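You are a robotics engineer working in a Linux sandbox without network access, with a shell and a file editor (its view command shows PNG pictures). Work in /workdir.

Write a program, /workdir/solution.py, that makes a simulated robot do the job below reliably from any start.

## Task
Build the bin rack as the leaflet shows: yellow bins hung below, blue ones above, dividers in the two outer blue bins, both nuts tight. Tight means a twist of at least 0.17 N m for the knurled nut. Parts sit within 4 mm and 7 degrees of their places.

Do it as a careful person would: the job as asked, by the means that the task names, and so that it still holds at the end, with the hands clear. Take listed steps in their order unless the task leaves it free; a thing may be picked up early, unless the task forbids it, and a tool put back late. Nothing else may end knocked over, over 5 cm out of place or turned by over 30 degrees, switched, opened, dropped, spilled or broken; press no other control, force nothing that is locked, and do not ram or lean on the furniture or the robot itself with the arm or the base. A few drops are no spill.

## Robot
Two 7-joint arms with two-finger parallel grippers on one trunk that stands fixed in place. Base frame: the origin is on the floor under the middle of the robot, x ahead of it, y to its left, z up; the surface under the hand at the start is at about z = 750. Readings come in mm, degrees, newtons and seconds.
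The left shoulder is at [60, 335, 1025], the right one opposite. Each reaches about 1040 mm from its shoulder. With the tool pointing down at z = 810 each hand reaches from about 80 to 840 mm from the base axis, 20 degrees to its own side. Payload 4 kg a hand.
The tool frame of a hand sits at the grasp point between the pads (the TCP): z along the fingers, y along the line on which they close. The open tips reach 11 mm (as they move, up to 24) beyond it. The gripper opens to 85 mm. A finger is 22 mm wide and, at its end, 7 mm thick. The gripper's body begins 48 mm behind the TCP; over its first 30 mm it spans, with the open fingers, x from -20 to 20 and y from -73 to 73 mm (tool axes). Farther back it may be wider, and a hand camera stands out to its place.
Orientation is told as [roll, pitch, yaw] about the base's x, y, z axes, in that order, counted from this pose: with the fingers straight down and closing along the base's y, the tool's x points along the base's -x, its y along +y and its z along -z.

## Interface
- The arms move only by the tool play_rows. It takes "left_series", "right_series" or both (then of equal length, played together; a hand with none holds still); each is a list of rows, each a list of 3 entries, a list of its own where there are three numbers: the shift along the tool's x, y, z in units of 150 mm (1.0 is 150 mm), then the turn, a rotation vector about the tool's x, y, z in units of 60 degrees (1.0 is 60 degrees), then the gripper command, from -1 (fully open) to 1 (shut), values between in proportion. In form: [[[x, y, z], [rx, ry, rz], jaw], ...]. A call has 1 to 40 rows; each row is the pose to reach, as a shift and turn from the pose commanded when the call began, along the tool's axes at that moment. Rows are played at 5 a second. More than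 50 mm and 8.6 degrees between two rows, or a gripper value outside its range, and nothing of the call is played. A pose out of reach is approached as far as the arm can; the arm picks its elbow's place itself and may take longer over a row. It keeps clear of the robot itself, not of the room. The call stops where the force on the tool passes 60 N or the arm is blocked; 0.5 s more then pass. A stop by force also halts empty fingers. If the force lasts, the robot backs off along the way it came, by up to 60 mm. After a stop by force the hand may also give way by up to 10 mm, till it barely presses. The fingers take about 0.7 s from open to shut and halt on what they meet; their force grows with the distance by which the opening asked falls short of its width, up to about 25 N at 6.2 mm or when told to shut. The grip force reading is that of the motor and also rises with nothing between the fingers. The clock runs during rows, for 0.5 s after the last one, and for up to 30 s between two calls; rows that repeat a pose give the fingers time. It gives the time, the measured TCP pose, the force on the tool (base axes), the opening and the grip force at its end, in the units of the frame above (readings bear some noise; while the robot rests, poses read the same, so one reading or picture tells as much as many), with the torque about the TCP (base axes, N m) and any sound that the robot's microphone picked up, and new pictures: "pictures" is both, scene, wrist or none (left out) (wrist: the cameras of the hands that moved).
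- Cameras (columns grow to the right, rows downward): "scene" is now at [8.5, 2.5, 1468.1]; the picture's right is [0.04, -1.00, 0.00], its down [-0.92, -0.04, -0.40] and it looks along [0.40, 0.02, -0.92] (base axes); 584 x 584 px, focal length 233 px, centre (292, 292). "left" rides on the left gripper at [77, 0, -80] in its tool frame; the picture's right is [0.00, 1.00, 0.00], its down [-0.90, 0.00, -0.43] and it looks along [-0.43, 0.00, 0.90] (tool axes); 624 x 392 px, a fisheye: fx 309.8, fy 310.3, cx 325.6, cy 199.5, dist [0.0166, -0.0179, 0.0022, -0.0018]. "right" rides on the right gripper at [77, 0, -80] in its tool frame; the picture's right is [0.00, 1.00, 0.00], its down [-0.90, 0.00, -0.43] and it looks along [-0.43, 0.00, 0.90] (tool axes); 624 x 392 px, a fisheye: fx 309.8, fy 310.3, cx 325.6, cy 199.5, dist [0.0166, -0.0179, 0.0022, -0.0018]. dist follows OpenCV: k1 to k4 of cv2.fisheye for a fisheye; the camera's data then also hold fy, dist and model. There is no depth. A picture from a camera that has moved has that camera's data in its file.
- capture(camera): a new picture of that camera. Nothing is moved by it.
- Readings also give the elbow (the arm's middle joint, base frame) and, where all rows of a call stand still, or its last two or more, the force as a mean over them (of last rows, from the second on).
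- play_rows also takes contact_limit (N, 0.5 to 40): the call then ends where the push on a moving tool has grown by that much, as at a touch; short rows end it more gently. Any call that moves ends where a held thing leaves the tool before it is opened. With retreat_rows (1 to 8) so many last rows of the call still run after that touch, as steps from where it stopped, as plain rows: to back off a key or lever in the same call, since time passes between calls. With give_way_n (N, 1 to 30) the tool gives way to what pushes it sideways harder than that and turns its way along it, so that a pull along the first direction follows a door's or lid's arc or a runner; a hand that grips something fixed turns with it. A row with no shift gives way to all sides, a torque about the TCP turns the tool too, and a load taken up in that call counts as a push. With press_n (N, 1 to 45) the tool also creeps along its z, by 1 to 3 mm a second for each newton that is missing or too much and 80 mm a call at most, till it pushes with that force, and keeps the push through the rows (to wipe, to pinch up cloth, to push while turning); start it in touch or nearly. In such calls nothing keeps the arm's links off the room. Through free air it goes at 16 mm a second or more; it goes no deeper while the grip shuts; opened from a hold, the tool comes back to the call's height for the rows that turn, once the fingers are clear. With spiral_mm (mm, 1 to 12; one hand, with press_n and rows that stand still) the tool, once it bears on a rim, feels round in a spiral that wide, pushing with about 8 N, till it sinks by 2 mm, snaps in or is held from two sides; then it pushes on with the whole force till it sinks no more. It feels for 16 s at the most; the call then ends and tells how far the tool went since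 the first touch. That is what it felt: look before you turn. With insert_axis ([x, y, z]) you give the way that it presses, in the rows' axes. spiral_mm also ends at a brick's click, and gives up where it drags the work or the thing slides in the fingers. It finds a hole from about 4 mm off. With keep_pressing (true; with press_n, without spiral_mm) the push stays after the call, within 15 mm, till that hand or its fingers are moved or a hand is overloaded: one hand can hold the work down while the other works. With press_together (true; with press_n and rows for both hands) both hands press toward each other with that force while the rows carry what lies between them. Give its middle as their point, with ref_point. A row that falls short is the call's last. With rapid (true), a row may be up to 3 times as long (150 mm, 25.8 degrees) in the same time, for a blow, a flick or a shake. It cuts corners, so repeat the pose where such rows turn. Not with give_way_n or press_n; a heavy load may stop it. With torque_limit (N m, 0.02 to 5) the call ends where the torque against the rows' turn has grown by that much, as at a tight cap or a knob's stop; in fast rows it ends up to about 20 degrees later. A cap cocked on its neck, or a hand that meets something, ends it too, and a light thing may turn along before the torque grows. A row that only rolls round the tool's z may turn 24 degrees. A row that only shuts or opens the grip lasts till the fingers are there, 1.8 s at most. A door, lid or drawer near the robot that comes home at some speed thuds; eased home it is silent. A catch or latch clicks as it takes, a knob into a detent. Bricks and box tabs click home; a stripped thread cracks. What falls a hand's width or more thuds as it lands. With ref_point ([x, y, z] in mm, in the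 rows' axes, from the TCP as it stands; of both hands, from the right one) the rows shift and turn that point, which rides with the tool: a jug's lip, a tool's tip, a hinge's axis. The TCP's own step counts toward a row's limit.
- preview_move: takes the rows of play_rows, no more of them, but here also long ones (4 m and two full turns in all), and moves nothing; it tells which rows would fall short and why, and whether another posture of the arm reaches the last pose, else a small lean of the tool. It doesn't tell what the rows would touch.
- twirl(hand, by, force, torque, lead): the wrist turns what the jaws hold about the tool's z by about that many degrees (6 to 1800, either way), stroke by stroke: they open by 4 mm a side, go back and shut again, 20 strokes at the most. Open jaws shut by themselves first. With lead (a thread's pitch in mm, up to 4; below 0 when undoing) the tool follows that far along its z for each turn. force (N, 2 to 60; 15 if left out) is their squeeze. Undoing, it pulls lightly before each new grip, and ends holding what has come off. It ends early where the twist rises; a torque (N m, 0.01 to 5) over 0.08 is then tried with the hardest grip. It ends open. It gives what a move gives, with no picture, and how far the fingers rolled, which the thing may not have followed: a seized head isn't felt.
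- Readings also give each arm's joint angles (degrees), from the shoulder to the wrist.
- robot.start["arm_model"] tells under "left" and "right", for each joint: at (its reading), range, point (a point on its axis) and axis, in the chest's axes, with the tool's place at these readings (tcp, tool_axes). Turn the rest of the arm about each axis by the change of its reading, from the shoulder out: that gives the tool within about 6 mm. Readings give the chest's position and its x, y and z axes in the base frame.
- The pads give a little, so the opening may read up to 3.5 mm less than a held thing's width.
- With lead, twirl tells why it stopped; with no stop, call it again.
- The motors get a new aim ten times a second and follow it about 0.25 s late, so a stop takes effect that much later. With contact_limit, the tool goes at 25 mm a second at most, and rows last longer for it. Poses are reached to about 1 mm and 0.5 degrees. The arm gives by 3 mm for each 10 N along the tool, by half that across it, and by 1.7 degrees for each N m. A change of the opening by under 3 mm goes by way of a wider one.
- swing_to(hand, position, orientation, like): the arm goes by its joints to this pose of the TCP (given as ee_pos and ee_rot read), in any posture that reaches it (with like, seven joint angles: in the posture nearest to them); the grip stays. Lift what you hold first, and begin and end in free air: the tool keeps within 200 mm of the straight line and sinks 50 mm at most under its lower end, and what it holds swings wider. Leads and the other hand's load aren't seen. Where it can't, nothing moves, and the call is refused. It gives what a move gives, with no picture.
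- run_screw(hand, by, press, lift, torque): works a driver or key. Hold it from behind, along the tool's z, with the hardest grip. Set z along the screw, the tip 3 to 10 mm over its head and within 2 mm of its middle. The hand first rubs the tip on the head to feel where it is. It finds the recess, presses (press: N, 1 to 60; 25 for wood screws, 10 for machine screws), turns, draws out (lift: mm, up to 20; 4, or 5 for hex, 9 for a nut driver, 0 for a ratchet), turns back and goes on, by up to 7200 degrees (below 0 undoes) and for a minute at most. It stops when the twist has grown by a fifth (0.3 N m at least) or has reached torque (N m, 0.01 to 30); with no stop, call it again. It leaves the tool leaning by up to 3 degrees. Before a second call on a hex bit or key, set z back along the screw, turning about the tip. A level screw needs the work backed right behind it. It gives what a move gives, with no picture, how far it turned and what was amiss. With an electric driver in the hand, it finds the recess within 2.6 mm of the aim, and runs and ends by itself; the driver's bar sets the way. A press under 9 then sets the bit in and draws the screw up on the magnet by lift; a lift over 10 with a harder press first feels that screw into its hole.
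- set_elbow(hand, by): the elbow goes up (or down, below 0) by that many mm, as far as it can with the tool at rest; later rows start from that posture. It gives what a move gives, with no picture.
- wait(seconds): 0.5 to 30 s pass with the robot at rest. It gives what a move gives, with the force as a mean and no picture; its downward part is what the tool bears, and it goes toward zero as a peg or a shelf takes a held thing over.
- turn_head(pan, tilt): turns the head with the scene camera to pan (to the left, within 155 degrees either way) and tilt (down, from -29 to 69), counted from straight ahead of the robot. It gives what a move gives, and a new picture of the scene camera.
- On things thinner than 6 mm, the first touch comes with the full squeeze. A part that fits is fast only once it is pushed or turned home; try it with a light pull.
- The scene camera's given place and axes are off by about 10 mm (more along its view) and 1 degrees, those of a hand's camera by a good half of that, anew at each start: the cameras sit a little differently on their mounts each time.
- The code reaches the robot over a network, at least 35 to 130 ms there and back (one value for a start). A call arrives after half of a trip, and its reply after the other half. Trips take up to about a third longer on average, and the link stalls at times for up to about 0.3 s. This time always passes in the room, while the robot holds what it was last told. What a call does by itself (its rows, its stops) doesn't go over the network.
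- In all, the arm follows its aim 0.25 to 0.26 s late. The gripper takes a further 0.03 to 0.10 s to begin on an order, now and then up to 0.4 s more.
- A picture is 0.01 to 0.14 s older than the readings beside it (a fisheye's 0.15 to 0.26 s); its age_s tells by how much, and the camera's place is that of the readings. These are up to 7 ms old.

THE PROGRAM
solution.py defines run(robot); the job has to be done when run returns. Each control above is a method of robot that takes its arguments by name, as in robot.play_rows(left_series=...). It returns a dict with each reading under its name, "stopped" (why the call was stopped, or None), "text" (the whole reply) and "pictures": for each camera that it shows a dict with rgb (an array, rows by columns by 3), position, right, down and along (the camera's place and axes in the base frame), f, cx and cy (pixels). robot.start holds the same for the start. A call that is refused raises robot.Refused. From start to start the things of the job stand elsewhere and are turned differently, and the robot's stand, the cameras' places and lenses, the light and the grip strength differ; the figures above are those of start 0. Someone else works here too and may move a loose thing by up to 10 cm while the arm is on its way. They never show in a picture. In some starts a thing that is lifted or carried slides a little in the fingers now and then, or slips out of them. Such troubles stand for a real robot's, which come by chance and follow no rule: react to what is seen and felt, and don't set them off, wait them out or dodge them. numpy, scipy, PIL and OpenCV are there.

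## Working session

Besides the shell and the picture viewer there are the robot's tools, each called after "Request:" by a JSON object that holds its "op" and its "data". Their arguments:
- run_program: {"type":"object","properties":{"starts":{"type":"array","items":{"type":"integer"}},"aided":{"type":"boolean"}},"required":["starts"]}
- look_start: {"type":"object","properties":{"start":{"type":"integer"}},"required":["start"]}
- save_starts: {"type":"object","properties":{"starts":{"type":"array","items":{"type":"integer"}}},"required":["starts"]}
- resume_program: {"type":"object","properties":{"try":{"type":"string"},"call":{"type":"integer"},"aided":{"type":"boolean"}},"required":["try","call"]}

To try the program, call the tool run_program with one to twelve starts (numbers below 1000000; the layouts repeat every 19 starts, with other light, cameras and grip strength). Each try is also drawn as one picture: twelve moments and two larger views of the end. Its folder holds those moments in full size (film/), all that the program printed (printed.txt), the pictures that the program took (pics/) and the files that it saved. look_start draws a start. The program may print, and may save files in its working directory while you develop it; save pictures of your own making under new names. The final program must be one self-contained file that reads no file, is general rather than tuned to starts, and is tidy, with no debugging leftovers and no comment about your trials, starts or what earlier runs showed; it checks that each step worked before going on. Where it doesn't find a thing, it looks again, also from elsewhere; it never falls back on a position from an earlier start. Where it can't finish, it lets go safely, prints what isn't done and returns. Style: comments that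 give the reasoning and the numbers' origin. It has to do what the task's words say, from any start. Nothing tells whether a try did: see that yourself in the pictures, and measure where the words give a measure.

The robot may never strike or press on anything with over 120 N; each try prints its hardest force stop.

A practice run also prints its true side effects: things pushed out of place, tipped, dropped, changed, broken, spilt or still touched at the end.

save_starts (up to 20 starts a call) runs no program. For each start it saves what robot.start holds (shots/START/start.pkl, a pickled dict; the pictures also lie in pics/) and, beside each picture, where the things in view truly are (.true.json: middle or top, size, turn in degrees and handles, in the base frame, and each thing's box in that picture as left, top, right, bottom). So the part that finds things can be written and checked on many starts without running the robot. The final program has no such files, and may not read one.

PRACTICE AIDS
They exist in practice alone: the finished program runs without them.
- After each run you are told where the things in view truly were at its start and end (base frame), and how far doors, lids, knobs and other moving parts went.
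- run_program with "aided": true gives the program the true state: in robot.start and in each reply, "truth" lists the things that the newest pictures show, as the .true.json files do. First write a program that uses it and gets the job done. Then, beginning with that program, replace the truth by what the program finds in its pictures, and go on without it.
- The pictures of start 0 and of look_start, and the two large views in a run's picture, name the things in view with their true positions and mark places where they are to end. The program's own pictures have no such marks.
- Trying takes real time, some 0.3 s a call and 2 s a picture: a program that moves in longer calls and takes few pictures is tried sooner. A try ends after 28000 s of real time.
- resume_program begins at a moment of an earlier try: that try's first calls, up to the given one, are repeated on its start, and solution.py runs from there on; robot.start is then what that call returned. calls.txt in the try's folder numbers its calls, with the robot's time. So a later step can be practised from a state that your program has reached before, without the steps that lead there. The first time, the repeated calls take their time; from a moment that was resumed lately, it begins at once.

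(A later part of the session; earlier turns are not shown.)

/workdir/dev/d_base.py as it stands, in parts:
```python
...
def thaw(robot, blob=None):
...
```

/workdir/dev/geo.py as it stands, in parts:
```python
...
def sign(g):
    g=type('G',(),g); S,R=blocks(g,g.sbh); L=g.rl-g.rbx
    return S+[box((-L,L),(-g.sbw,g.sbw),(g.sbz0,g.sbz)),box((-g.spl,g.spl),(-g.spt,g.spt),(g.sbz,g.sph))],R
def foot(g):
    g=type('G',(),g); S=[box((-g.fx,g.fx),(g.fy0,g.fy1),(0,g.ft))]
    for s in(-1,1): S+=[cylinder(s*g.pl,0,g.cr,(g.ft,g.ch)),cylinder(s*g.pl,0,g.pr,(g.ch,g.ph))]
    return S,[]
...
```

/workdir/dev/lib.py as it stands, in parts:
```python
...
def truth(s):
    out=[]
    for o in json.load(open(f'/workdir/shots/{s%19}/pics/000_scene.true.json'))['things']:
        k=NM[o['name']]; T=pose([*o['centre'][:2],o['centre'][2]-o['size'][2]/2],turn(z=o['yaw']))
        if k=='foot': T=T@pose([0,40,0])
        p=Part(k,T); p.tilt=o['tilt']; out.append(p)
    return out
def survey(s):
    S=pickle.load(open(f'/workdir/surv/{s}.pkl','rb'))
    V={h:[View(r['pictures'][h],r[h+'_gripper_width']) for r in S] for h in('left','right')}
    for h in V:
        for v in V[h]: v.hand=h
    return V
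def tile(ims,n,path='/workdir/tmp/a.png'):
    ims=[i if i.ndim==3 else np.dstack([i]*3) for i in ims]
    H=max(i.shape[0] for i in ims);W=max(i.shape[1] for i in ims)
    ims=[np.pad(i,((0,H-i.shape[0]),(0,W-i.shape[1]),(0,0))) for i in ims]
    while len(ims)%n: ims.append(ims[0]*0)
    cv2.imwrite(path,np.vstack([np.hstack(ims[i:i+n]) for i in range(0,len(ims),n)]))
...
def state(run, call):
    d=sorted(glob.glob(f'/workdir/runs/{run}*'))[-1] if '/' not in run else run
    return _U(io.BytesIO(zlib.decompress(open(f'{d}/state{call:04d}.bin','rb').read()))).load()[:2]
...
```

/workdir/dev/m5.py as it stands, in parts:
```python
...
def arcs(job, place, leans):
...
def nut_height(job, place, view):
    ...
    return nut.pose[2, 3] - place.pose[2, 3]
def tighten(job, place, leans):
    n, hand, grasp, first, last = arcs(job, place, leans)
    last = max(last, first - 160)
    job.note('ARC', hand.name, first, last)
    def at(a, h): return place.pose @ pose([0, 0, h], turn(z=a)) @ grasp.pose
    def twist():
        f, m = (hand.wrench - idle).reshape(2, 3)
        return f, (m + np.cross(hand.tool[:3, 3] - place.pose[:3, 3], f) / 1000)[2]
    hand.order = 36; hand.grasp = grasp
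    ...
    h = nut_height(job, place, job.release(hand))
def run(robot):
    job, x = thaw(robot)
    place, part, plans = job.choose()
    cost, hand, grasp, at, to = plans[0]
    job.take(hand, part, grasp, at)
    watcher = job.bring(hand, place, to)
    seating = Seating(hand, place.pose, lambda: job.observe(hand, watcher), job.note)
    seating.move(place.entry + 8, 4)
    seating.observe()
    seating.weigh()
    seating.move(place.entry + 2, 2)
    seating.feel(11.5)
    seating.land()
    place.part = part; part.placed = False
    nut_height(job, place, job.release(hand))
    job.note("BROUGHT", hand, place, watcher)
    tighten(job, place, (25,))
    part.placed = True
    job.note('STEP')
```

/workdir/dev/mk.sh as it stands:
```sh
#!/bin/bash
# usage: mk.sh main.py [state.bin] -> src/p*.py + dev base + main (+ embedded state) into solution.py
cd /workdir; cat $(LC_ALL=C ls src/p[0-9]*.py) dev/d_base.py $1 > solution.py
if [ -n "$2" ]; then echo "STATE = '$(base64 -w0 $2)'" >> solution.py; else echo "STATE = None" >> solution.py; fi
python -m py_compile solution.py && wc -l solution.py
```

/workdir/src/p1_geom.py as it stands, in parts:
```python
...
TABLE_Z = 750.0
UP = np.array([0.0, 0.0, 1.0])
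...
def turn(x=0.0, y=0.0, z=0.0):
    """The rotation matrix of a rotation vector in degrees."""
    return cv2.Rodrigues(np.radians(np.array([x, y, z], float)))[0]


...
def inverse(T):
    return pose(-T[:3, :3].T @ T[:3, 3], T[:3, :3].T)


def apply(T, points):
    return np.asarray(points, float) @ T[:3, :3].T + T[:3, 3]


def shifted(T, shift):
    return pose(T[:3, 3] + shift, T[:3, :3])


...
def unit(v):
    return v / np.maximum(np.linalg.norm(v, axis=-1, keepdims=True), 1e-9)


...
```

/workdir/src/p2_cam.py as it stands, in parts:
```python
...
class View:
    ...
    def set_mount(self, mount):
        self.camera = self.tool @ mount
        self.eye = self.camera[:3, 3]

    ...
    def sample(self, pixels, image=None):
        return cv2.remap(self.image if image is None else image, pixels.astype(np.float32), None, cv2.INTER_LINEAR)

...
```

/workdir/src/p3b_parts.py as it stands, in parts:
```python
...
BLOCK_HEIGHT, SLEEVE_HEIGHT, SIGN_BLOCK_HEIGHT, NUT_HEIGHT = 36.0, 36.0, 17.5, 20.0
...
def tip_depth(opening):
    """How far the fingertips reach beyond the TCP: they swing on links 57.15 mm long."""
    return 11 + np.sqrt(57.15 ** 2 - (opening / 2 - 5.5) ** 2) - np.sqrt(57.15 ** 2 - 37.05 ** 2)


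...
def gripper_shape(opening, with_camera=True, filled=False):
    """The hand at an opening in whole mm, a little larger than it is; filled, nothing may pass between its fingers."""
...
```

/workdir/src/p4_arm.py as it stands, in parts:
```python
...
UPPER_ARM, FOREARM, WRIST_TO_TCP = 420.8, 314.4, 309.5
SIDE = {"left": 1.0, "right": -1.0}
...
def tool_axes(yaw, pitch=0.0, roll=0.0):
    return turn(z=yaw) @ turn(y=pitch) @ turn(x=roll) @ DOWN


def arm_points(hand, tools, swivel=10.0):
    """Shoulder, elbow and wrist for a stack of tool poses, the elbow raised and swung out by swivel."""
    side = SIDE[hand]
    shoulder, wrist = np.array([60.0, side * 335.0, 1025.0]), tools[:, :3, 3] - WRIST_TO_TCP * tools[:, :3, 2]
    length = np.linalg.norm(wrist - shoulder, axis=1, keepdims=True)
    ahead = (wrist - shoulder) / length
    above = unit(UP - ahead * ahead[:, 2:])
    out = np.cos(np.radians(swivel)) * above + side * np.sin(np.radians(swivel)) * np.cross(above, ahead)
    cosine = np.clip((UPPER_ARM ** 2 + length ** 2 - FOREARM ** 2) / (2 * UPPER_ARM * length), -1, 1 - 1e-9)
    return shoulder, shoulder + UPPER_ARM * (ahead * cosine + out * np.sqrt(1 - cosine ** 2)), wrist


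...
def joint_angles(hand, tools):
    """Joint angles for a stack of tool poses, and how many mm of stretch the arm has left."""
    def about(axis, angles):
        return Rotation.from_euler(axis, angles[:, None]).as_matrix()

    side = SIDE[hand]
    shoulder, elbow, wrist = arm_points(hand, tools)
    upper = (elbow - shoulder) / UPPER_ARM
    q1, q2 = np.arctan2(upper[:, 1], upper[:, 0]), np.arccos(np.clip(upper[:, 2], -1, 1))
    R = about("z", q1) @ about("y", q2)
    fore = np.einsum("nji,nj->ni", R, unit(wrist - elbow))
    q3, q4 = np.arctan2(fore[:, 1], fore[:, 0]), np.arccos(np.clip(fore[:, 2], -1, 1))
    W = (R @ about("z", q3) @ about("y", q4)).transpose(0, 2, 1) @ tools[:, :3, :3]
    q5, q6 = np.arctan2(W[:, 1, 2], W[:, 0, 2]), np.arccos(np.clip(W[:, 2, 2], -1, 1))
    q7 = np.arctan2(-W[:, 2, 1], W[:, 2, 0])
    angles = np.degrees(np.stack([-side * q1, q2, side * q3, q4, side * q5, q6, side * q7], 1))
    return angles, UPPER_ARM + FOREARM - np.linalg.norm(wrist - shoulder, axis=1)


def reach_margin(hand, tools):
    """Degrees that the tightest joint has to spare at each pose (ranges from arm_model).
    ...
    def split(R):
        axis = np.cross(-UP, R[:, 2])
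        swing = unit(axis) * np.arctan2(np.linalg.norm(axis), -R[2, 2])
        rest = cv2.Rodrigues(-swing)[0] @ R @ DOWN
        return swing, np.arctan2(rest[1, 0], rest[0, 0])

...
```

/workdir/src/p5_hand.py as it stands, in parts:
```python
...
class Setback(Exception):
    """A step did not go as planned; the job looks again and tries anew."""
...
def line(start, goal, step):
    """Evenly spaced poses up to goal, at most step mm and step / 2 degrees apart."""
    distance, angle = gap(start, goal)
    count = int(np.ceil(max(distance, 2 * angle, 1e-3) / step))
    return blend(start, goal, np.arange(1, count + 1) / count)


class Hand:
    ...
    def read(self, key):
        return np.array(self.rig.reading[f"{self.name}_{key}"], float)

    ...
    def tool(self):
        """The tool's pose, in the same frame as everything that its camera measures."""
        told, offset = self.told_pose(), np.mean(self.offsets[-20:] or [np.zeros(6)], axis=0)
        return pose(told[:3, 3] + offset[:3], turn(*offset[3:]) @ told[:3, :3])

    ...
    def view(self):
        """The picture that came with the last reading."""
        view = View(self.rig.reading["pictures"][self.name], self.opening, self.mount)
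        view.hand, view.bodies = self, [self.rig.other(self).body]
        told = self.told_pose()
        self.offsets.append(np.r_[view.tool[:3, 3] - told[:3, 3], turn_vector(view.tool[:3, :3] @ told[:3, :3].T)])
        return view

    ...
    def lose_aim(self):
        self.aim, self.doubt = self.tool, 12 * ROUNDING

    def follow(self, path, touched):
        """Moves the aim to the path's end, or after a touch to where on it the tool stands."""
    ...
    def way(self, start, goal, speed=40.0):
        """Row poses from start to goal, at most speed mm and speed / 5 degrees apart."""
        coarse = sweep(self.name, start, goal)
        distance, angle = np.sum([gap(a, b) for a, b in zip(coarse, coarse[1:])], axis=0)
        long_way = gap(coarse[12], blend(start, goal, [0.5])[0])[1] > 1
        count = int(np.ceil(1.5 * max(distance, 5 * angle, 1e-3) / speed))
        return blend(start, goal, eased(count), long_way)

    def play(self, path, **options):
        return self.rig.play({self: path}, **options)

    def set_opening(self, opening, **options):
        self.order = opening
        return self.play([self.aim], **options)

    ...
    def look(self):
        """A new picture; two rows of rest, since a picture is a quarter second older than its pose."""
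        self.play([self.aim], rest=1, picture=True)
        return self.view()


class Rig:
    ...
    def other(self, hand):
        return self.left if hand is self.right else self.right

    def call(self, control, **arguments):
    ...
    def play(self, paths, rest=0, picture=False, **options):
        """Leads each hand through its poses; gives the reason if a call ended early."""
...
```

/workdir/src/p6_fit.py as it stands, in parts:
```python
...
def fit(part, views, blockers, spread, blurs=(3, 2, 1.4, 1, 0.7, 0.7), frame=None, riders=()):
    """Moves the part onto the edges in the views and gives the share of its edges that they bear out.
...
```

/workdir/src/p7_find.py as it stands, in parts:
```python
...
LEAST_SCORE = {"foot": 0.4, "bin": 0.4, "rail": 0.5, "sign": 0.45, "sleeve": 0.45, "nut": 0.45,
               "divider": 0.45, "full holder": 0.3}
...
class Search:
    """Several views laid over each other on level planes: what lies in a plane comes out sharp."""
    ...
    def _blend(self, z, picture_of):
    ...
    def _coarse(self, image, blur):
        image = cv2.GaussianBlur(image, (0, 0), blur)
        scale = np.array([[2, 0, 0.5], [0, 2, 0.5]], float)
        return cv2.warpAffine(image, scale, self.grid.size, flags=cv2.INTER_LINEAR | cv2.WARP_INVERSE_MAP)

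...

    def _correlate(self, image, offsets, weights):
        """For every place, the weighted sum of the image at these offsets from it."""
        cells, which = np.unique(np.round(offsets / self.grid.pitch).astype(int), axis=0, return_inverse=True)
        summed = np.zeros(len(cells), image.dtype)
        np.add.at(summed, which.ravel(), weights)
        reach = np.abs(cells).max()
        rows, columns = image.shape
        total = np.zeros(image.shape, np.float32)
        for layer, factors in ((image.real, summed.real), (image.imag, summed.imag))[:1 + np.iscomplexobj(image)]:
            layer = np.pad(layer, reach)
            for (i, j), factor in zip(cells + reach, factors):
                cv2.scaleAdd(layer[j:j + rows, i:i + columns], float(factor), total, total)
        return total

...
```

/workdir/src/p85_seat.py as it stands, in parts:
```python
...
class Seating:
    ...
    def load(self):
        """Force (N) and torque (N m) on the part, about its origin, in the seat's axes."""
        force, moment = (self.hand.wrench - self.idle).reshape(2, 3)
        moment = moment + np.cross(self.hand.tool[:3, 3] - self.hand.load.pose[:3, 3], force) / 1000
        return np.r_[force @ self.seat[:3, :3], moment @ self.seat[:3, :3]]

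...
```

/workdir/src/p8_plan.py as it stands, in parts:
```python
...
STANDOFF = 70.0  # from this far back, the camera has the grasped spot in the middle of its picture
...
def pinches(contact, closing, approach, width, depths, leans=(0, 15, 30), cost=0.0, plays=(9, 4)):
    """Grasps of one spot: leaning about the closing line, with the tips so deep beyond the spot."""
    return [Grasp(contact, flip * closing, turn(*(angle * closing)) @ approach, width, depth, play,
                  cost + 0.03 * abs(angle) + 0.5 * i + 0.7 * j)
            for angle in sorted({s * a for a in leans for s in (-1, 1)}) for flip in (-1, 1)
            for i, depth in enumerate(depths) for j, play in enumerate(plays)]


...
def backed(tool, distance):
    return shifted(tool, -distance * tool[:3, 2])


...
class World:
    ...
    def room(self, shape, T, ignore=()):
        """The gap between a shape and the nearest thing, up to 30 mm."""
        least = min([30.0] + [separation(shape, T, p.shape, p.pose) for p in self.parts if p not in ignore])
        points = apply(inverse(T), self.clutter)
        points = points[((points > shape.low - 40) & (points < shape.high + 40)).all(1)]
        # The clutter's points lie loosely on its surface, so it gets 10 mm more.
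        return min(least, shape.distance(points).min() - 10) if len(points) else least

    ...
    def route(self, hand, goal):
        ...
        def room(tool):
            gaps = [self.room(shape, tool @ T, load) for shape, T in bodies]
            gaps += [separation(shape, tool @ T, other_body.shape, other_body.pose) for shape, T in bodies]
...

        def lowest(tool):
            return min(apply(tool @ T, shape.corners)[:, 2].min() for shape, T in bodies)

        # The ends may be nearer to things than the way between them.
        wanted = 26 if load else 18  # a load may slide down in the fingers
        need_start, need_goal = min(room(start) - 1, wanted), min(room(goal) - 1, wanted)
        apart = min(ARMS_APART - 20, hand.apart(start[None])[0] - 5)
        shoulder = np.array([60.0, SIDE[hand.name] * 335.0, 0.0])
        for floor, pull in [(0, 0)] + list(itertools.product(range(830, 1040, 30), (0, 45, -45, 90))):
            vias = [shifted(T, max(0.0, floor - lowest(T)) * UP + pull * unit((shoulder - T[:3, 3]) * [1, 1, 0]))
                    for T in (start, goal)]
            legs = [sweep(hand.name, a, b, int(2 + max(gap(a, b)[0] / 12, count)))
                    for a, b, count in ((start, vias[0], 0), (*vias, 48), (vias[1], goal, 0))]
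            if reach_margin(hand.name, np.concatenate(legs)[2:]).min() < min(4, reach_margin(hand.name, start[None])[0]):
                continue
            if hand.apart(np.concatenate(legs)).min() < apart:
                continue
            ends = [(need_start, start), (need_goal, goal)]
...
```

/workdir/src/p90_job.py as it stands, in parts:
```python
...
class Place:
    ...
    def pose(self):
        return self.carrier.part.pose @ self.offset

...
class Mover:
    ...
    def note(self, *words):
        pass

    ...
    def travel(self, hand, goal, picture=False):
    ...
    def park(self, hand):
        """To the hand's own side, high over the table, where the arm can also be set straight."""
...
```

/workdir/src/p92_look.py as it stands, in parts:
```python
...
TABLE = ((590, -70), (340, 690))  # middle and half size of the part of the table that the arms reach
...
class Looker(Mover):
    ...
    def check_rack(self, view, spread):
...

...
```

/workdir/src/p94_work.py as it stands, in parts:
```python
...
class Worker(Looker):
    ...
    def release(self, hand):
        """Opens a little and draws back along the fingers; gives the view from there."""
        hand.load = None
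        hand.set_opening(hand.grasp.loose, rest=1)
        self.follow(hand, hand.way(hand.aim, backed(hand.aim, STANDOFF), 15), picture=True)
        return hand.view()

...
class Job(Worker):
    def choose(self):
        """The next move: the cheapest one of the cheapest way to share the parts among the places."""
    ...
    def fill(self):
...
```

View /workdir/tmp/a.png

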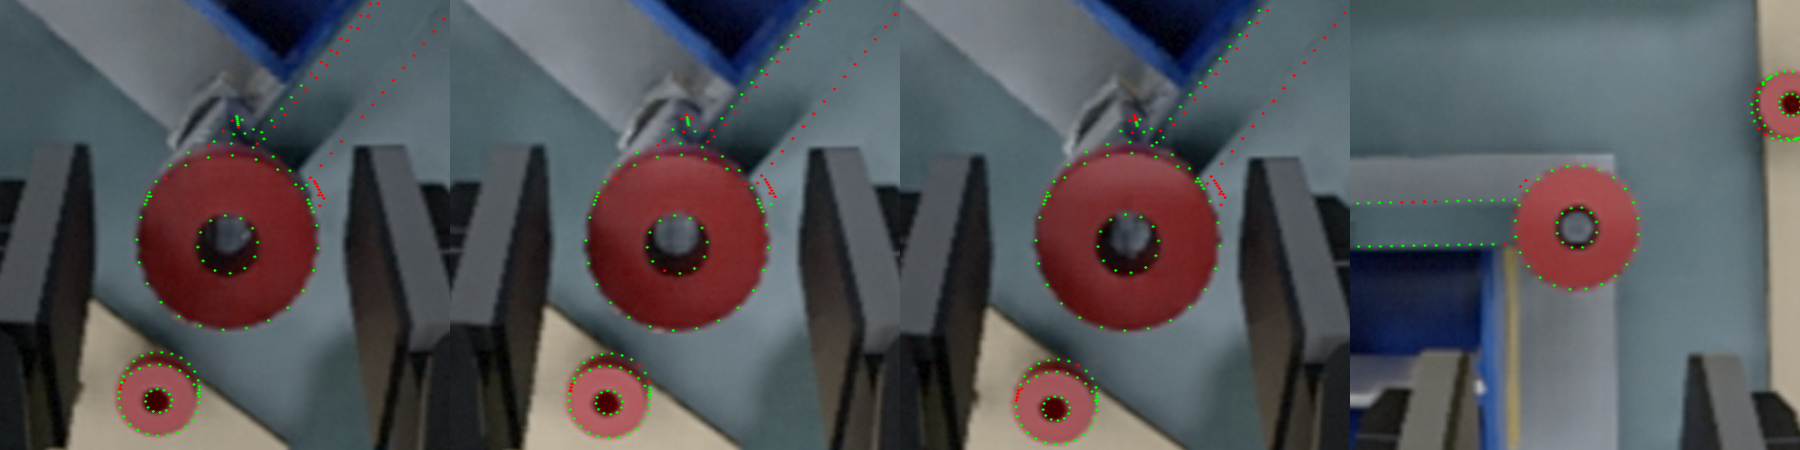

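```bash
cd /workdir/runs && for d in 010_start17 010_start18 026_start8 026_start9 026_start14 027_start8 028_start8 029_start8 030_start8; do echo $d $(tail -1 $d/calls.txt) $(find $d -type f -printf '%TT %p\n' | sort | sed -n '1p;$p' | cut -c1-8,20-); done; nproc; uptime; ls -d 0* | tr '\n' ' '
```

```text
010_start17 30 55.2 s play_rows 00:00:00 010_start17/calls.txt 08:53:29 010_start17/log.txt
010_start18 30 54.9 s play_rows 00:00:00 010_start18/calls.txt 08:54:02 010_start18/log.txt
026_start8 536 1091.8 s play_rows 00:00:00 026_start8/calls.txt 15:44:00 026_start8/state0536.bin
026_start9 389 909.4 s play_rows 00:00:00 026_start9/calls.txt 15:40:27 026_start9/state0389.bin
026_start14 196 462.6 s play_rows 00:00:00 026_start14/calls.txt 15:34:16 026_start14/state0196.bin
027_start8 518 1114.7 s play_rows 00:00:00 027_start8/calls.txt 16:08:51 027_start8/state0518.bin
028_start8 621 1279.5 s play_rows 00:00:00 028_start8/calls.txt 16:24:08 028_start8/state0621.bin
029_start8 647 1538.5 s play_rows 00:00:00 029_start8/calls.txt 16:47:26 029_start8/dev.txt
030_start8 797 1655.4 s play_rows 00:00:00 030_start8/calls.txt 17:04:34 030_start8/state0797.bin
2
 17:08:19 up  4:09,  0 users,  load average: 0.00, 0.01, 0.00
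002_start0 003_start0 004_start0 005_start0 006_start18 007_start0 007_start11 007_start18 007_start3 008_start0 009_start0 009_start1 009_start2 009_start3 009_start4 009_start5 009_start6 009_start7 009_start8 009_start9 010_start10 010_start11 010_start12 010_start13 010_start14 010_start15 010_start16 010_start17 010_start18 012_start1 013_start0 014_start0 015_start0 016_start0 017_start0 018_start0 019_start0 020_start0 021_start0 022_start0 023_start0 024_start0 025_start0 026_start14 026_start8 026_start9 027_start8 028_start8 029_start8 030_start8 
```

```bash
cd /workdir && export OMP_NUM_THREADS=1 && python - <<'E'
s=open('dev/m5.py').read()
s=s[:s.index('def tighten')]
s+='''
def run(robot):
    job, x = thaw(robot)
    place = [p for p in job.steps[-1] if p.part][0]
    _, hand, grasp, first, last = arcs(job, place, (25,))
    F = pose([640.3, 29.6, 747.8], turn(z=-90.2)); foot = job.world.parts[0]; D = F @ inverse(foot.pose)
    for p in job.world.parts:
        if p.placed: p.pose = D @ p.pose
    axis = place.pose @ pose([0, -1.5, 0])
    def at(a, h, g=grasp): return axis @ pose([0, 0, h], turn(z=a)) @ g.pose
    def mean():
        w = []
        for _ in range(4): job.rig.call('wait', seconds=0.5); w.append(hand.wrench)
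        return np.mean(w, 0)
    def twist():
        f, m = (mean() - idle).reshape(2, 3)
        return np.round(f, 1), (m + np.cross(hand.tool[:3, 3] - axis[:3, 3], f) / 1000)
    hand.order = 36
    job.travel(hand, backed(at(first, 2), 40))
    hand.play(line(hand.aim, at(first, 2), 4), contact_limit=5, rest=2)
    idle = mean()
    hand.set_opening(0, rest=2)
    job.note('hard', hand.opening, hand.read('grip_force'), *twist())
    for k in range(1, 21):
        hand.play([at(first - 4 * k + 2, 2), at(first - 4 * k, 2)], rest=1)
        f, tq = twist(); job.note('deg', 4 * k, f, tq)
        if tq[2] > 0.3: break
    job.release(hand)
    up = pinches((0, 0, 15), Y, -Z, 24, (9,), (0,), plays=(5,))[0]
    tools = np.array([at(a, 1, up) for a in range(0, 360, 10)]); T = tools[np.argmax(reach_margin(hand.name, tools) - 0.01 * np.abs(joint_angles(hand.name, tools)[0][:, 6]))]
    hand.order = 36
    job.travel(hand, backed(T, 40), picture=True)
    nut_height(job, place, hand.view())
    hand.play(line(hand.aim, T, 4), contact_limit=5, rest=2)
    for tq in (0.2, 0.3):
        job.rig.call('twirl', hand=hand.name, by=360, force=15, torque=tq, lead=1.25)
    hand.lose_aim(); hand.order = 38
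    nut_height(job, place, hand.look())
'''
open('dev/m6.py','w').write(s)
E
dev/mk.sh dev/m6.py runs/030_start8/state0797.bin
```

```text
2105 solution.py
```

Request:
{"op": "resume_program", "data": {"try": "030_start8", "call": 797}}

```text
start 8: the program ran to its end; ended at 1819 s after 120 calls; force stops 0; side effects: none; picture: runs/031_start8/film.png
truly, at the start (base frame, mm): rack foot middle [600.0, 30.0, 830.0], turned -90.0 degrees; bin rail middle [527.0, -265.0, 779.0], turned -1.0 degrees; small bin middle [510.0, 506.0, 770.0], turned -69.0 degrees; small bin middle [558.0, 340.0, 778.0], turned -90.0 degrees; small bin middle [558.0, 264.0, 778.0], turned -90.0 degrees; small bin middle [670.0, 340.0, 778.0], turned -90.0 degrees; spacer sleeve middle [698.0, 30.0, 768.0], turned 72.0 degrees; bin divider middle [653.0, 264.0, 782.0], turned -90.0 degrees; bin rail middle [562.0, -321.0, 779.0], turned 1.0 degrees; small bin middle [446.0, 340.0, 778.0], turned -90.0 degrees; small bin middle [446.0, 264.0, 778.0], turned -90.0 degrees; small bin middle [558.0, 416.0, 778.0], turned -90.0 degrees; small bin middle [670.0, 416.0, 778.0], turned -90.0 degrees; spacer sleeve middle [406.0, -23.0, 768.0], turned 127.0 degrees; bin divider middle [698.0, 264.0, 782.0], turned -90.0 degrees; header sign middle [545.0, -455.0, 780.0], turned -139.0 degrees
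truly, at the end (base frame, mm): rack foot middle [598.0, 29.0, 830.0], turned -91.0 degrees; bin rail middle [639.0, 28.0, 791.0], turned -91.0 degrees; small bin middle [601.0, -73.0, 788.0], turned -91.0 degrees; small bin middle [602.0, -6.0, 788.0], turned -91.0 degrees; small bin middle [604.0, 131.0, 788.0], turned -91.0 degrees; small bin middle [603.0, 63.0, 788.0], turned -91.0 degrees; spacer sleeve middle [636.0, -122.0, 824.0], turned 162.0 degrees; bin divider middle [599.0, -75.0, 868.0], turned 89.0 degrees; bin rail middle [639.0, 27.0, 863.0], turned -91.0 degrees; small bin middle [604.0, 129.0, 860.0], turned -91.0 degrees; small bin middle [603.0, 62.0, 860.0], turned -91.0 degrees; small bin middle [602.0, -7.0, 860.0], turned -91.0 degrees; small bin middle [601.0, -74.0, 860.0], turned -91.0 degrees; spacer sleeve middle [641.0, 178.0, 824.0], turned -144.0 degrees; bin divider middle [601.0, 129.0, 868.0], turned 89.0 degrees; header sign middle [639.0, 27.0, 904.0], turned 89.0 degrees
```

```bash
cd /workdir; cut -c1-220 runs/031_start8/dev.txt
```

```text
#809 t1675 hard 24.80 39.3 [-2. -1.8 0.8] [-0.01 0.06 -0.01]
#814 t1680 deg 4 [3. 0.2 0.1] [0.09 -0.14 0.03]
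#819 t1686 deg 8 [2.9 0.8 1.4] [-0.03 0.09 -0.05]
#824 t1691 deg 12 [3.6 2.4 0.9] [-0.07 0.14 0.08]
#829 t1696 deg 16 [0.5 0.5 1. ] [-0.09 0.2 0.12]
#834 t1702 deg 20 [0.6 3.1 0.8] [-0.07 0.12 0.16]
#839 t1707 deg 24 [0.8 3.2 0.1] [-0.12 0.13 0.09]
#844 t1712 deg 28 [-3.4 -0.2 0.2] [0.02 -0.17 0.23]
#849 t1718 deg 32 [0.1 2.9 0.6] [-0.08 0.01 0.13]
#854 t1723 deg 36 [0.8 0.2 0.5] [-0.05 -0.11 0.07]
#859 t1729 deg 40 [1.2 2.8 0.2] [-0.03 -0.03 0.15]
#864 t1734 deg 44 [2.4 3.4 0.2] [-0.07 -0.11 0.08]
#869 t1740 deg 48 [0.6 2.3 0.2] [-0.04 0.12 0.1 ]
#874 t1745 deg 52 [0.6 3. 0.2] [-0.05 -0.18 0.02]
#879 t1750 deg 56 [0.1 2.7 0.1] [0. 0.11 -0.04]
#884 t1756 deg 60 [-0.4 3.2 0. ] [-0.01 0.17 0.16]
#889 t1762 deg 64 [-0.3 -0.5 0. ] [-0.02 0.05 0.16]
#894 t1767 deg 68 [-0. -1.2 -3.1] [0.01 0.05 0.25]
#899 t1773 deg 72 [0.1 -0.3 -3. ] [0.07 -0.04 0.12]
#904 t1778 deg 76 [-0.8 0.3 -3.1] [-0. -0.06 0.18]
#909 t1784 deg 80 [2.2 2.5 0. ] [-0.09 -0.04 0.07]
#913 t1790 refit foot [639.5 26.7 747.5] d [2.93 -0.75 -0.26 0. 0. -0.52] 0.61 seen 1556 o001
#913 t1790 NUT 0.73 [-0.63 0.06 2.26]
  #915 twirl {'hand': 'right', 'by': 360, 'force': 15, 'torque': 0.2, 'lead': 1.25} | fingers rolled: 0.0 / strokes: 2 / stopped: the twist at the wrist rose to the torque asked for
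  #916 twirl {'hand': 'right', 'by': 360, 'force': 15, 'torque': 0.3, 'lead': 1.25} | fingers rolled: 22.0 / strokes: 2 / stopped: the twist at the wrist rose to the torque asked for
#917 t1819 refit foot [639.8 26.6 748.1] d [0.11 0.24 0.55 0. 0. -0.05] 0.61 seen 1308 o002
#917 t1819 NUT 0.71 [-0.72 0.29 2.08]
```

```bash
cd /workdir && export OMP_NUM_THREADS=1 && cat runs/026_start14/log.txt | head -20 | cut -c1-600; cat > src/p96_nut.py <<'E'


# ----------------------------------------------------------------------------
# Tightening the nuts
# ----------------------------------------------------------------------------
PITCH = 1.25  # the studs are M8
TIGHT = 0.26  # N m: the task's 0.17 and three times the scatter of a torque reading
TWIRL_OPENING = 38  # twirl opens the fingers about this far between strokes
LEANS = range(0, 21, 2)


class Tightener(Worker):
    def twirl_stance(self, nut):
        """A hand and its pose in the nut's frame, as upright as the reach allows and free to roll all round."""
        gripper = gripper_shape(TWIRL_OPENING)
        for angle, hand in itertools.product(LEANS, sorted(self.rig.hands, key=lambda h: -SIDE[h.name] * nut[1])):
            outward = np.degrees(np.arctan2(*(nut - shoulder(hand.name))[1::-1]))
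            # The tips reach past the knurled rim, less far where a lean brings one near the sign.
            hold = pose(nut + 15 * UP, tool_axes(outward, -angle)) @ pose((9 - angle / 4 - tip_depth(24)) * Z)
            tools = np.array([hold @ pose(rotation=turn(z=roll)) for roll in range(0, 360, 15)])
            margins = np.minimum(*(reach_margin(hand.name, tools + d * pose(UP) - d * np.eye(4)) for d in (0, 35)))
            # The more the camera looks from the side, the better it tells the nut's height.
            choice = [T for T, margin, q in zip(tools, margins, joint_angles(hand.name, tools)[0])
                      if margin > 9 and abs(q[6]) < 100]
            if choice and min(self.world.room(gripper, shifted(T, NUT_HEIGHT * UP)) for T in tools) > 3:
                return hand, pose(-nut) @ min(choice, key=lambda T: round(T[2, 0], 2))
        raise Setback("no hand can turn the nut")

    def measure_nut(self, nut, view, rise):
        """Refits a nut on its stud; rise: how far its height may be off."""
        before, tries = nut.pose, []
        for height in (0, -rise, rise):
            nut.pose = shifted(before, height * UP)
            tries.append((fit(nut, [view], self.world.parts, (2, 2, rise, 0, 0, 0)), nut.pose))
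        score, nut.pose = max(tries, key=lambda entry: entry[0])
        self.note("NUT", nut, before, [view], score)
        if score < LEAST_SCORE["nut"]:
            raise Setback("the nut does not show on its stud")

    def tighten(self, place):
        nut = place.part
        hand, hold = self.twirl_stance(nut.pose[:3, 3])
        self.note("STANCE", hand.name, hold[:3, 2], hold[:3, 0])
        self.park(self.rig.other(hand))
        hand.order = TWIRL_OPENING
        self.travel(hand, shifted(hold, nut.pose[:3, 3] + 35 * UP), picture=True)
        self.check_rack(hand.view(), (1.5, 1.5, 0.3, 0, 0, 0.3))
        self.measure_nut(nut, hand.view(), 0.7)
        for _ in range(8):  # a call ends after a minute, some 800 degrees
            if hand.play(line(hand.aim, shifted(hold, nut.pose[:3, 3]), 4), rest=1, contact_limit=6):
                raise Setback("the fingers met something at the nut")
            reply = self.rig.call("twirl", hand=hand.name, by=1800, force=15, torque=TIGHT, lead=PITCH)
            hand.lose_aim()
            self.note("twirled", {k: v for k, v in reply.items() if not k.startswith(("left", "right", "text", "chest", "head"))}, hand)
            self.follow(hand, hand.way(hand.aim, shifted(hold, nut.pose[:3, 3] + 3 * UP)), picture=True)
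            nut.pose = shifted(nut.pose, -PITCH * reply["fingers rolled"] / 360 * UP)
            self.measure_nut(nut, hand.view(), 0.7)
            if "torque asked for" in reply["text"]:
                break
        self.follow(hand, hand.way(hand.aim, shifted(hand.aim, 35 * UP), 15), picture=True)
        self.check_rack(hand.view(), (1.5, 1.5, 0.3, 0, 0, 0.3))
        self.note("NUT END", (inverse(place.pose) @ nut.pose)[:3, 3])
E
python - <<'E'
s=open('/workdir/src/p4_arm.py').read()
s=s.replace('''def arm_points(hand, tools, swivel=10.0):''','''def shoulder(hand):
    return np.array([60.0, SIDE[hand] * 335.0, 1025.0])


def arm_points(hand, tools, swivel=10.0):''')
s=s.replace('''    side = SIDE[hand]
    shoulder, wrist = np.array([60.0, side * 335.0, 1025.0]), tools[:, :3, 3] - WRIST_TO_TCP * tools[:, :3, 2]
    length = np.linalg.norm(wrist - shoulder, axis=1, keepdims=True)
    ahead = (wrist - shoulder) / length
''','''    root, wrist = shoulder(hand), tools[:, :3, 3] - WRIST_TO_TCP * tools[:, :3, 2]
    length = np.linalg.norm(wrist - root, axis=1, keepdims=True)
    ahead = (wrist - root) / length
''').replace("+ side * np.sin(np.radians(swivel))","+ SIDE[hand] * np.sin(np.radians(swivel))").replace("return shoulder, shoulder + UPPER_ARM","return root, root + UPPER_ARM")
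s=s.replace("    shoulder, elbow, wrist = arm_points(hand, tools)\n    upper = (elbow - shoulder)","    root, elbow, wrist = arm_points(hand, tools)\n    upper = (elbow - root)").replace("np.linalg.norm(wrist - shoulder, axis=1)","np.linalg.norm(wrist - root, axis=1)")
open('/workdir/src/p4_arm.py','w').write(s)
s=open('/workdir/src/p8_plan.py').read()
s=s.replace("        shoulder = np.array([60.0, SIDE[hand.name] * 335.0, 0.0])\n","        home = shoulder(hand.name)\n").replace("unit((shoulder - T[:3, 3])","unit((home - T[:3, 3])")
open('/workdir/src/p8_plan.py','w').write(s)
s=open('/workdir/src/p94_work.py').read()
s=s.replace('''        self.follow(hand, hand.way(hand.aim, backed(hand.aim, STANDOFF), 15), picture=True)
        return hand.view()''','''        goal = backed(hand.aim, STANDOFF)
        stop = hand.play(hand.way(hand.aim, goal, 15), rest=2, picture=True)
        if stop and "left the tool" in stop:  # the part had leant on a pad, so the robot took it for held
            stop = hand.play(hand.way(hand.aim, goal, 15), rest=2, picture=True)
        if stop:
            raise Setback(stop)
        return hand.view()''')
open('/workdir/src/p94_work.py','w').write(s)
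E
cat > dev/m7.py <<'E'
LEANS = [14]
def run(robot):
    job, x = thaw(robot)
    job.__class__ = type('Job', (Tightener, Job), {})
    F = pose([639.5, 28.5, 747.8], turn(z=-90.7)); foot = job.world.parts[0]; D = F @ inverse(foot.pose)
    for p in job.world.parts:
        if p.placed: p.pose = D @ p.pose
    job.rig.right.lose_aim(); job.rig.right.order = 38
    job.rig.right.play(job.rig.right.way(job.rig.right.aim, shifted(job.rig.right.aim, 50 * UP), 15))
    place, part, plans = job.choose()
    place.offset[2, 3] += 9; place.entry -= 9; place.rise -= 9; place.lead[2] -= 9
    job.fill()
    job.tighten(place)
E
dev/mk.sh dev/m7.py runs/030_start8/state0797.bin; cat > tmp/t.py <<'E'
import sys; sys.path.insert(0,'dev')
from lib import *
job,x=state('030',797); job.__class__=type('Job',(Tightener,Job),{})
for s in (4,7,11,17,18,8):
    F=[p for p in truth(s) if p.kind=='foot'][0].pose
    for x in(-150,150):
        P=apply(F,[x,0,154.5]); job.world.parts=[]; job.world.clutter=np.zeros((0,3)); h,T=job.twirl_stance(P); print(s,P,h.name,T[:3,2],T[:3,0],T[:3,3])
E
python tmp/t.py
```

```text
2128 solution.py
4 [719.37 178.84 904.5 ] left [ 0.  0. -1.] [0.23 0.97 0.  ] [ 0.    0.   30.27]
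4 [ 698.44 -120.42  904.5 ] right [ 0.  0. -1.] [-0.32  0.95  0.  ] [ 0.    0.   30.27]
7 [709.11 -35.73 904.5 ] right [ 0.09  0.04 -0.99] [-0.42  0.91 -0.  ] [-1.59 -0.73 31.67]
7 [412.03 -77.49 904.5 ] right [ 0.  0. -1.] [-0.78  0.63  0.  ] [ 0.    0.   30.27]
11 [476.78 -51.48 904.5 ] right [ 0.  0. -1.] [-0.76  0.65  0.  ] [ 0.    0.   30.27]
11 [767.87  21.1  904.5 ] left [ 0.25 -0.11 -0.96] [ 0.41  0.91 -0.  ] [-4.85  2.15 33.52]
17 [406.11  21.09 904.5 ] left [ 0.  0. -1.] [0.67 0.74 0.  ] [ 0.    0.   30.27]
17 [705.7  36.8 904.5] left [ 0.09 -0.04 -0.99] [ 0.42  0.91 -0.  ] [-1.59  0.73 31.67]
18 [427.  110.  904.5] left [ 0.  0. -1.] [0.73 0.69 0.  ] [ 0.    0.   30.27]
18 [727.  110.  904.5] left [ 0.07 -0.02 -1.  ] [ 0.32  0.95 -0.  ] [-1.08  0.36 31.23]
8 [640.  180.  904.5] left [ 0.  0. -1.] [0.26 0.97 0.  ] [ 0.    0.   30.27]
8 [ 640.  -120.   904.5] right [ 0.  0. -1.] [-0.58  0.82  0.  ] [ 0.    0.   30.27]
cat: runs/026_start14/log.txt: No such file or directory
```

Request:
{"op": "resume_program", "data": {"try": "031_start8", "call": 917}}

```text
start 8: the program ran to its end; ended at 2166 s after 46 calls; force stops 0; side effects: none; picture: runs/032_start8/film.png
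truly, at the start (base frame, mm): rack foot middle [600.0, 30.0, 830.0], turned -90.0 degrees; bin rail middle [527.0, -265.0, 779.0], turned -1.0 degrees; small bin middle [510.0, 506.0, 770.0], turned -69.0 degrees; small bin middle [558.0, 340.0, 778.0], turned -90.0 degrees; small bin middle [558.0, 264.0, 778.0], turned -90.0 degrees; small bin middle [670.0, 340.0, 778.0], turned -90.0 degrees; spacer sleeve middle [698.0, 30.0, 768.0], turned 72.0 degrees; bin divider middle [653.0, 264.0, 782.0], turned -90.0 degrees; bin rail middle [562.0, -321.0, 779.0], turned 1.0 degrees; small bin middle [446.0, 340.0, 778.0], turned -90.0 degrees; small bin middle [446.0, 264.0, 778.0], turned -90.0 degrees; small bin middle [558.0, 416.0, 778.0], turned -90.0 degrees; small bin middle [670.0, 416.0, 778.0], turned -90.0 degrees; spacer sleeve middle [406.0, -23.0, 768.0], turned 127.0 degrees; bin divider middle [698.0, 264.0, 782.0], turned -90.0 degrees; header sign middle [545.0, -455.0, 780.0], turned -139.0 degrees
truly, at the end (base frame, mm): rack foot middle [599.0, 29.0, 830.0], turned -91.0 degrees; bin rail middle [639.0, 28.0, 791.0], turned -91.0 degrees; small bin middle [601.0, -73.0, 788.0], turned -91.0 degrees; small bin middle [602.0, -5.0, 788.0], turned -91.0 degrees; small bin middle [605.0, 131.0, 788.0], turned -91.0 degrees; small bin middle [603.0, 63.0, 788.0], turned -91.0 degrees; spacer sleeve middle [636.0, -122.0, 824.0], turned 162.0 degrees; bin divider middle [599.0, -75.0, 868.0], turned 89.0 degrees; bin rail middle [639.0, 27.0, 863.0], turned -91.0 degrees; small bin middle [604.0, 129.0, 860.0], turned -91.0 degrees; small bin middle [603.0, 62.0, 860.0], turned -91.0 degrees; small bin middle [602.0, -7.0, 860.0], turned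 -91.0 degrees; small bin middle [601.0, -74.0, 860.0], turned -91.0 degrees; spacer sleeve middle [641.0, 178.0, 824.0], turned -144.0 degrees; bin divider middle [601.0, 129.0, 868.0], turned 89.0 degrees; header sign middle [639.0, 27.0, 904.0], turned 89.0 degrees
```

```bash
cd /workdir; cut -c1-260 runs/032_start8/dev.txt | grep -v '^~'; cat runs/032_start8/printed.txt | tail -5
```

```text
#798 t1821 PLAN nut right 1.75 [-7.3 0. 30.65] [0.42 0. -0.91] 24
#800 t1830 refit nut [679.3 -199.3 757.8] d [-0.2 -0.4 0.4 -0. -0.02 -0. ] 0.84 seen 48 o001
#801 t1832 refit nut [678.9 -199.7 758.2] d [-0.36 -0.39 0.4 0.03 0.01 0. ] 0.82 seen 98 o002
#803 t1837 shut 24.10 24 e [-0.2 0.4 0.3 -0. -0. -0.1] F [-0.1 -0. -0.4] M [-0.02 -0. -0. ] w 24.1
#804 t1840 grip nut [677.2 -199.8 814.5] d [-0.19 0. 0.34 0. 0. 0. ] 0.63 seen 37 o003
#806 t1848 grip nut [641.2 176.8 933.7] d [0.06 -0.02 -0.15 0. 0. 0. ] 0.75 seen 39 o004
#806 t1848 refit foot [639.7 26.2 749.8] d [2.27 0.22 2.02 0. 0. -0.16] 0.62 seen 323 o005
SNAP 806
#808 t1851 grip nut [643.3 175.1 916.6] d [0.1 -0.03 0.1 0. 0. 0. ] 0.75 seen 39 o006
#817 t1864 leg 1.35 [0. 0. 0.] None [2.5 -3. 1.4] [0. -0.01 0.02] [0.6 0.6]
#820 t1869 leg -2.00 [0.18 -0.9 0. ] None [-0.5 -1.3 4. ] [0.05 -0.04 0.03] [1.8 1.8]
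#822 t1873 refit nut [641.1 176.1 904.2] d [0.1 -0.83 -0.14 0.3 -0.82 -0. ] 0.81 seen 50 o007
#822 t1873 OFF 0.79 [0.1 -0.83 -0.14 0.3 -0.82 -0. ]
#822 t1873 STANCE left [0.23 -0.06 -0.97] [-0.5 -0.87 -0.06]
#827 t1888 refit foot [638.7 27.6 749. ] d [-1.32 -1.04 -0.85 0. 0. -0.05] 0.59 seen 713 o008
#827 t1888 NUT nut [640.2 178.2 902.8] d [-0.6 -0.84 -0.69 0. 0. 0. ] 0.76 seen 45 o009
  #829 twirl {'hand': 'left', 'by': 1800, 'force': 15, 'torque': 0.26, 'lead': 1.25} | fingers rolled: 334.0 / strokes: 4 / stopped: the grip shut on nothing
#829 t1937 twirled {'stopped': 'the grip shut on nothing', 'time_s': 1936.9, 'fingers rolled': 334.0, 'strokes': 4, 'pictures': {}} e [0. 0. 0. 0. 0. 0.] F [0.3 1.1 0.3] M [-0.03 0.04 -0.01] w 0.0
#830 t1941 NUT nut [639.9 178. 901.2] d [0.19 -0.28 -0.44 0. 0. 0. ] 0.75 seen 46 o010
  #832 twirl {'hand': 'left', 'by': 1800, 'force': 15, 'torque': 0.26, 'lead': 1.25} | fingers rolled: 450.0 / strokes: 4 / stopped: the grip shut on nothing
#832 t1992 twirled {'stopped': 'the grip shut on nothing', 'time_s': 1992.5, 'fingers rolled': 450.0, 'strokes': 4, 'pictures': {}} e [0. 0. 0. 0. 0. 0.] F [0.4 -0.5 0.2] M [-0. -0.04 0.01] w 0.3
#833 t1997 NUT nut [640.1 178. 899.9] d [-0.08 0.19 0.31 0. 0. 0. ] 0.70 seen 47 o011
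  #835 twirl {'hand': 'left', 'by': 1800, 'force': 15, 'torque': 0.26, 'lead': 1.25} | fingers rolled: 514.0 / strokes: 5 / stopped: the grip shut on nothing
#835 t2057 twirled {'stopped': 'the grip shut on nothing', 'time_s': 2057.3, 'fingers rolled': 514.0, 'strokes': 5, 'pictures': {}} e [0. 0. 0. 0. 0. 0.] F [-0.7 0.5 -0.1] M [-0.05 -0.03 -0.02] w 0.0
#836 t2061 NUT nut [640. 177.7 898.8] d [0.35 -0.15 0.69 0. 0. 0. ] 0.74 seen 47 o012
  #838 twirl {'hand': 'left', 'by': 1800, 'force': 15, 'torque': 0.26, 'lead': 1.25} | fingers rolled: 450.0 / strokes: 4 / stopped: the grip shut on nothing
#838 t2112 twirled {'stopped': 'the grip shut on nothing', 'time_s': 2112.3, 'fingers rolled': 450.0, 'strokes': 4, 'pictures': {}} e [0. 0. 0. 0. 0. 0.] F [0.1 -0. -0.4] M [-0.03 0.01 -0.02] w 0.0
#839 t2117 NUT nut [640.4 177.8 896.9] d [-0.06 0.41 -0.41 0. 0. 0. ] 0.77 seen 47 o013
  #841 twirl {'hand': 'left', 'by': 1800, 'force': 15, 'torque': 0.26, 'lead': 1.25} | fingers rolled: 411.0 / strokes: 5 / stopped: the twist at the wrist rose to the torque asked for
#841 t2163 twirled {'stopped': 'the twist at the wrist rose to the torque asked for', 'time_s': 2162.6, 'fingers rolled': 411.0, 'strokes': 5, 'pictures': {}} e [0. 0. 0. 0. 0. 0.] F [0.8 -0.6 -0.6] M [0. 0. 0.] w 39.7
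#842 t2164 NUT nut [640.2 177.8 895.5] d [-0.03 -0.18 0.03 0. 0. 0. ] 0.77 seen 47 o014
#843 t2166 refit foot [638.6 27.5 748.2] d [0.04 -0.05 -0.74 0. 0. -0.07] 0.57 seen 717 o015
#843 t2166 NUT END [-0.23 -0.86 -8. ]
```

```bash
cd /workdir && export OMP_NUM_THREADS=1 && cp -r src tmp/src_1740 && python - <<'E'
s=open('src/p7_find.py').read()
s=s.replace('''    def _correlate(self, image, offsets, weights):''','''    def bareness(self):
        """How plain the table looks within 15 mm of each place (0 to 1); what no view shows counts as taken."""
        def plain(view, pixels):
            light = np.log(cv2.GaussianBlur(view.sample(pixels), (0, 0), 1.0) + 25)
            slope = cv2.magnitude(cv2.Sobel(light, -1, 1, 0), cv2.Sobel(light, -1, 0, 1)).max(2)
            return 1 / (1 + (slope / 0.35) ** 2)

        return ndimage.minimum_filter(self._coarse(self._blend(TABLE_Z + 4, plain), 1.5), 11)

    def _correlate(self, image, offsets, weights):''')
open('src/p7_find.py','w').write(s)
E
cat > tmp/t.py <<'E'
import sys; sys.path.insert(0,'dev')
from lib import *
M=pickle.load(open('tmp/mounts2.pkl','rb')); print(type(M), list(M)[:3] if isinstance(M,dict) else '')
ims=[]
for s in (11,13,4,3):
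    V=survey(s)
    for h in V:
        for v in V[h]: v.set_mount(M[s][h] if s in M else M[(s,h)])
    S=Search(V['left']+V['right'],*TABLE); t=time.time(); b=S.bareness(); print(time.time()-t)
    rgb=np.dstack([S._coarse(S._blend(754,lambda v,p:v.sample(p)[...,c]),0.5) for c in (2,1,0)]).clip(0,255).astype('u1')
    im=np.hstack([rgb,cv2.applyColorMap((255*b).astype('u1'),cv2.COLORMAP_JET)])
    ims.append(np.vstack([np.rot90(x)[:,::-1] for x in np.split(im,2,1)]))
tile(ims,4)
E
python tmp/t.py; grep -h 'refit foot' runs/02[5-8]*/dev.txt | grep -v '^~' | sed -E 's/.*\] ([0-9.]+) seen ([0-9]+).*/\1 \2/' | sort -n | head -12 | tr '\n' ','
```

```text
<class 'dict'> [(0, 'left'), (0, 'right'), (1, 'left')]
0.7196788787841797
0.5618691444396973
0.5665044784545898
0.5717353820800781
0.47 320,0.49 357,0.51 374,0.54 771,0.55 780,0.56 377,0.56 797,0.57 315,0.58 923,0.58 971,0.58 995,0.59 229,
```

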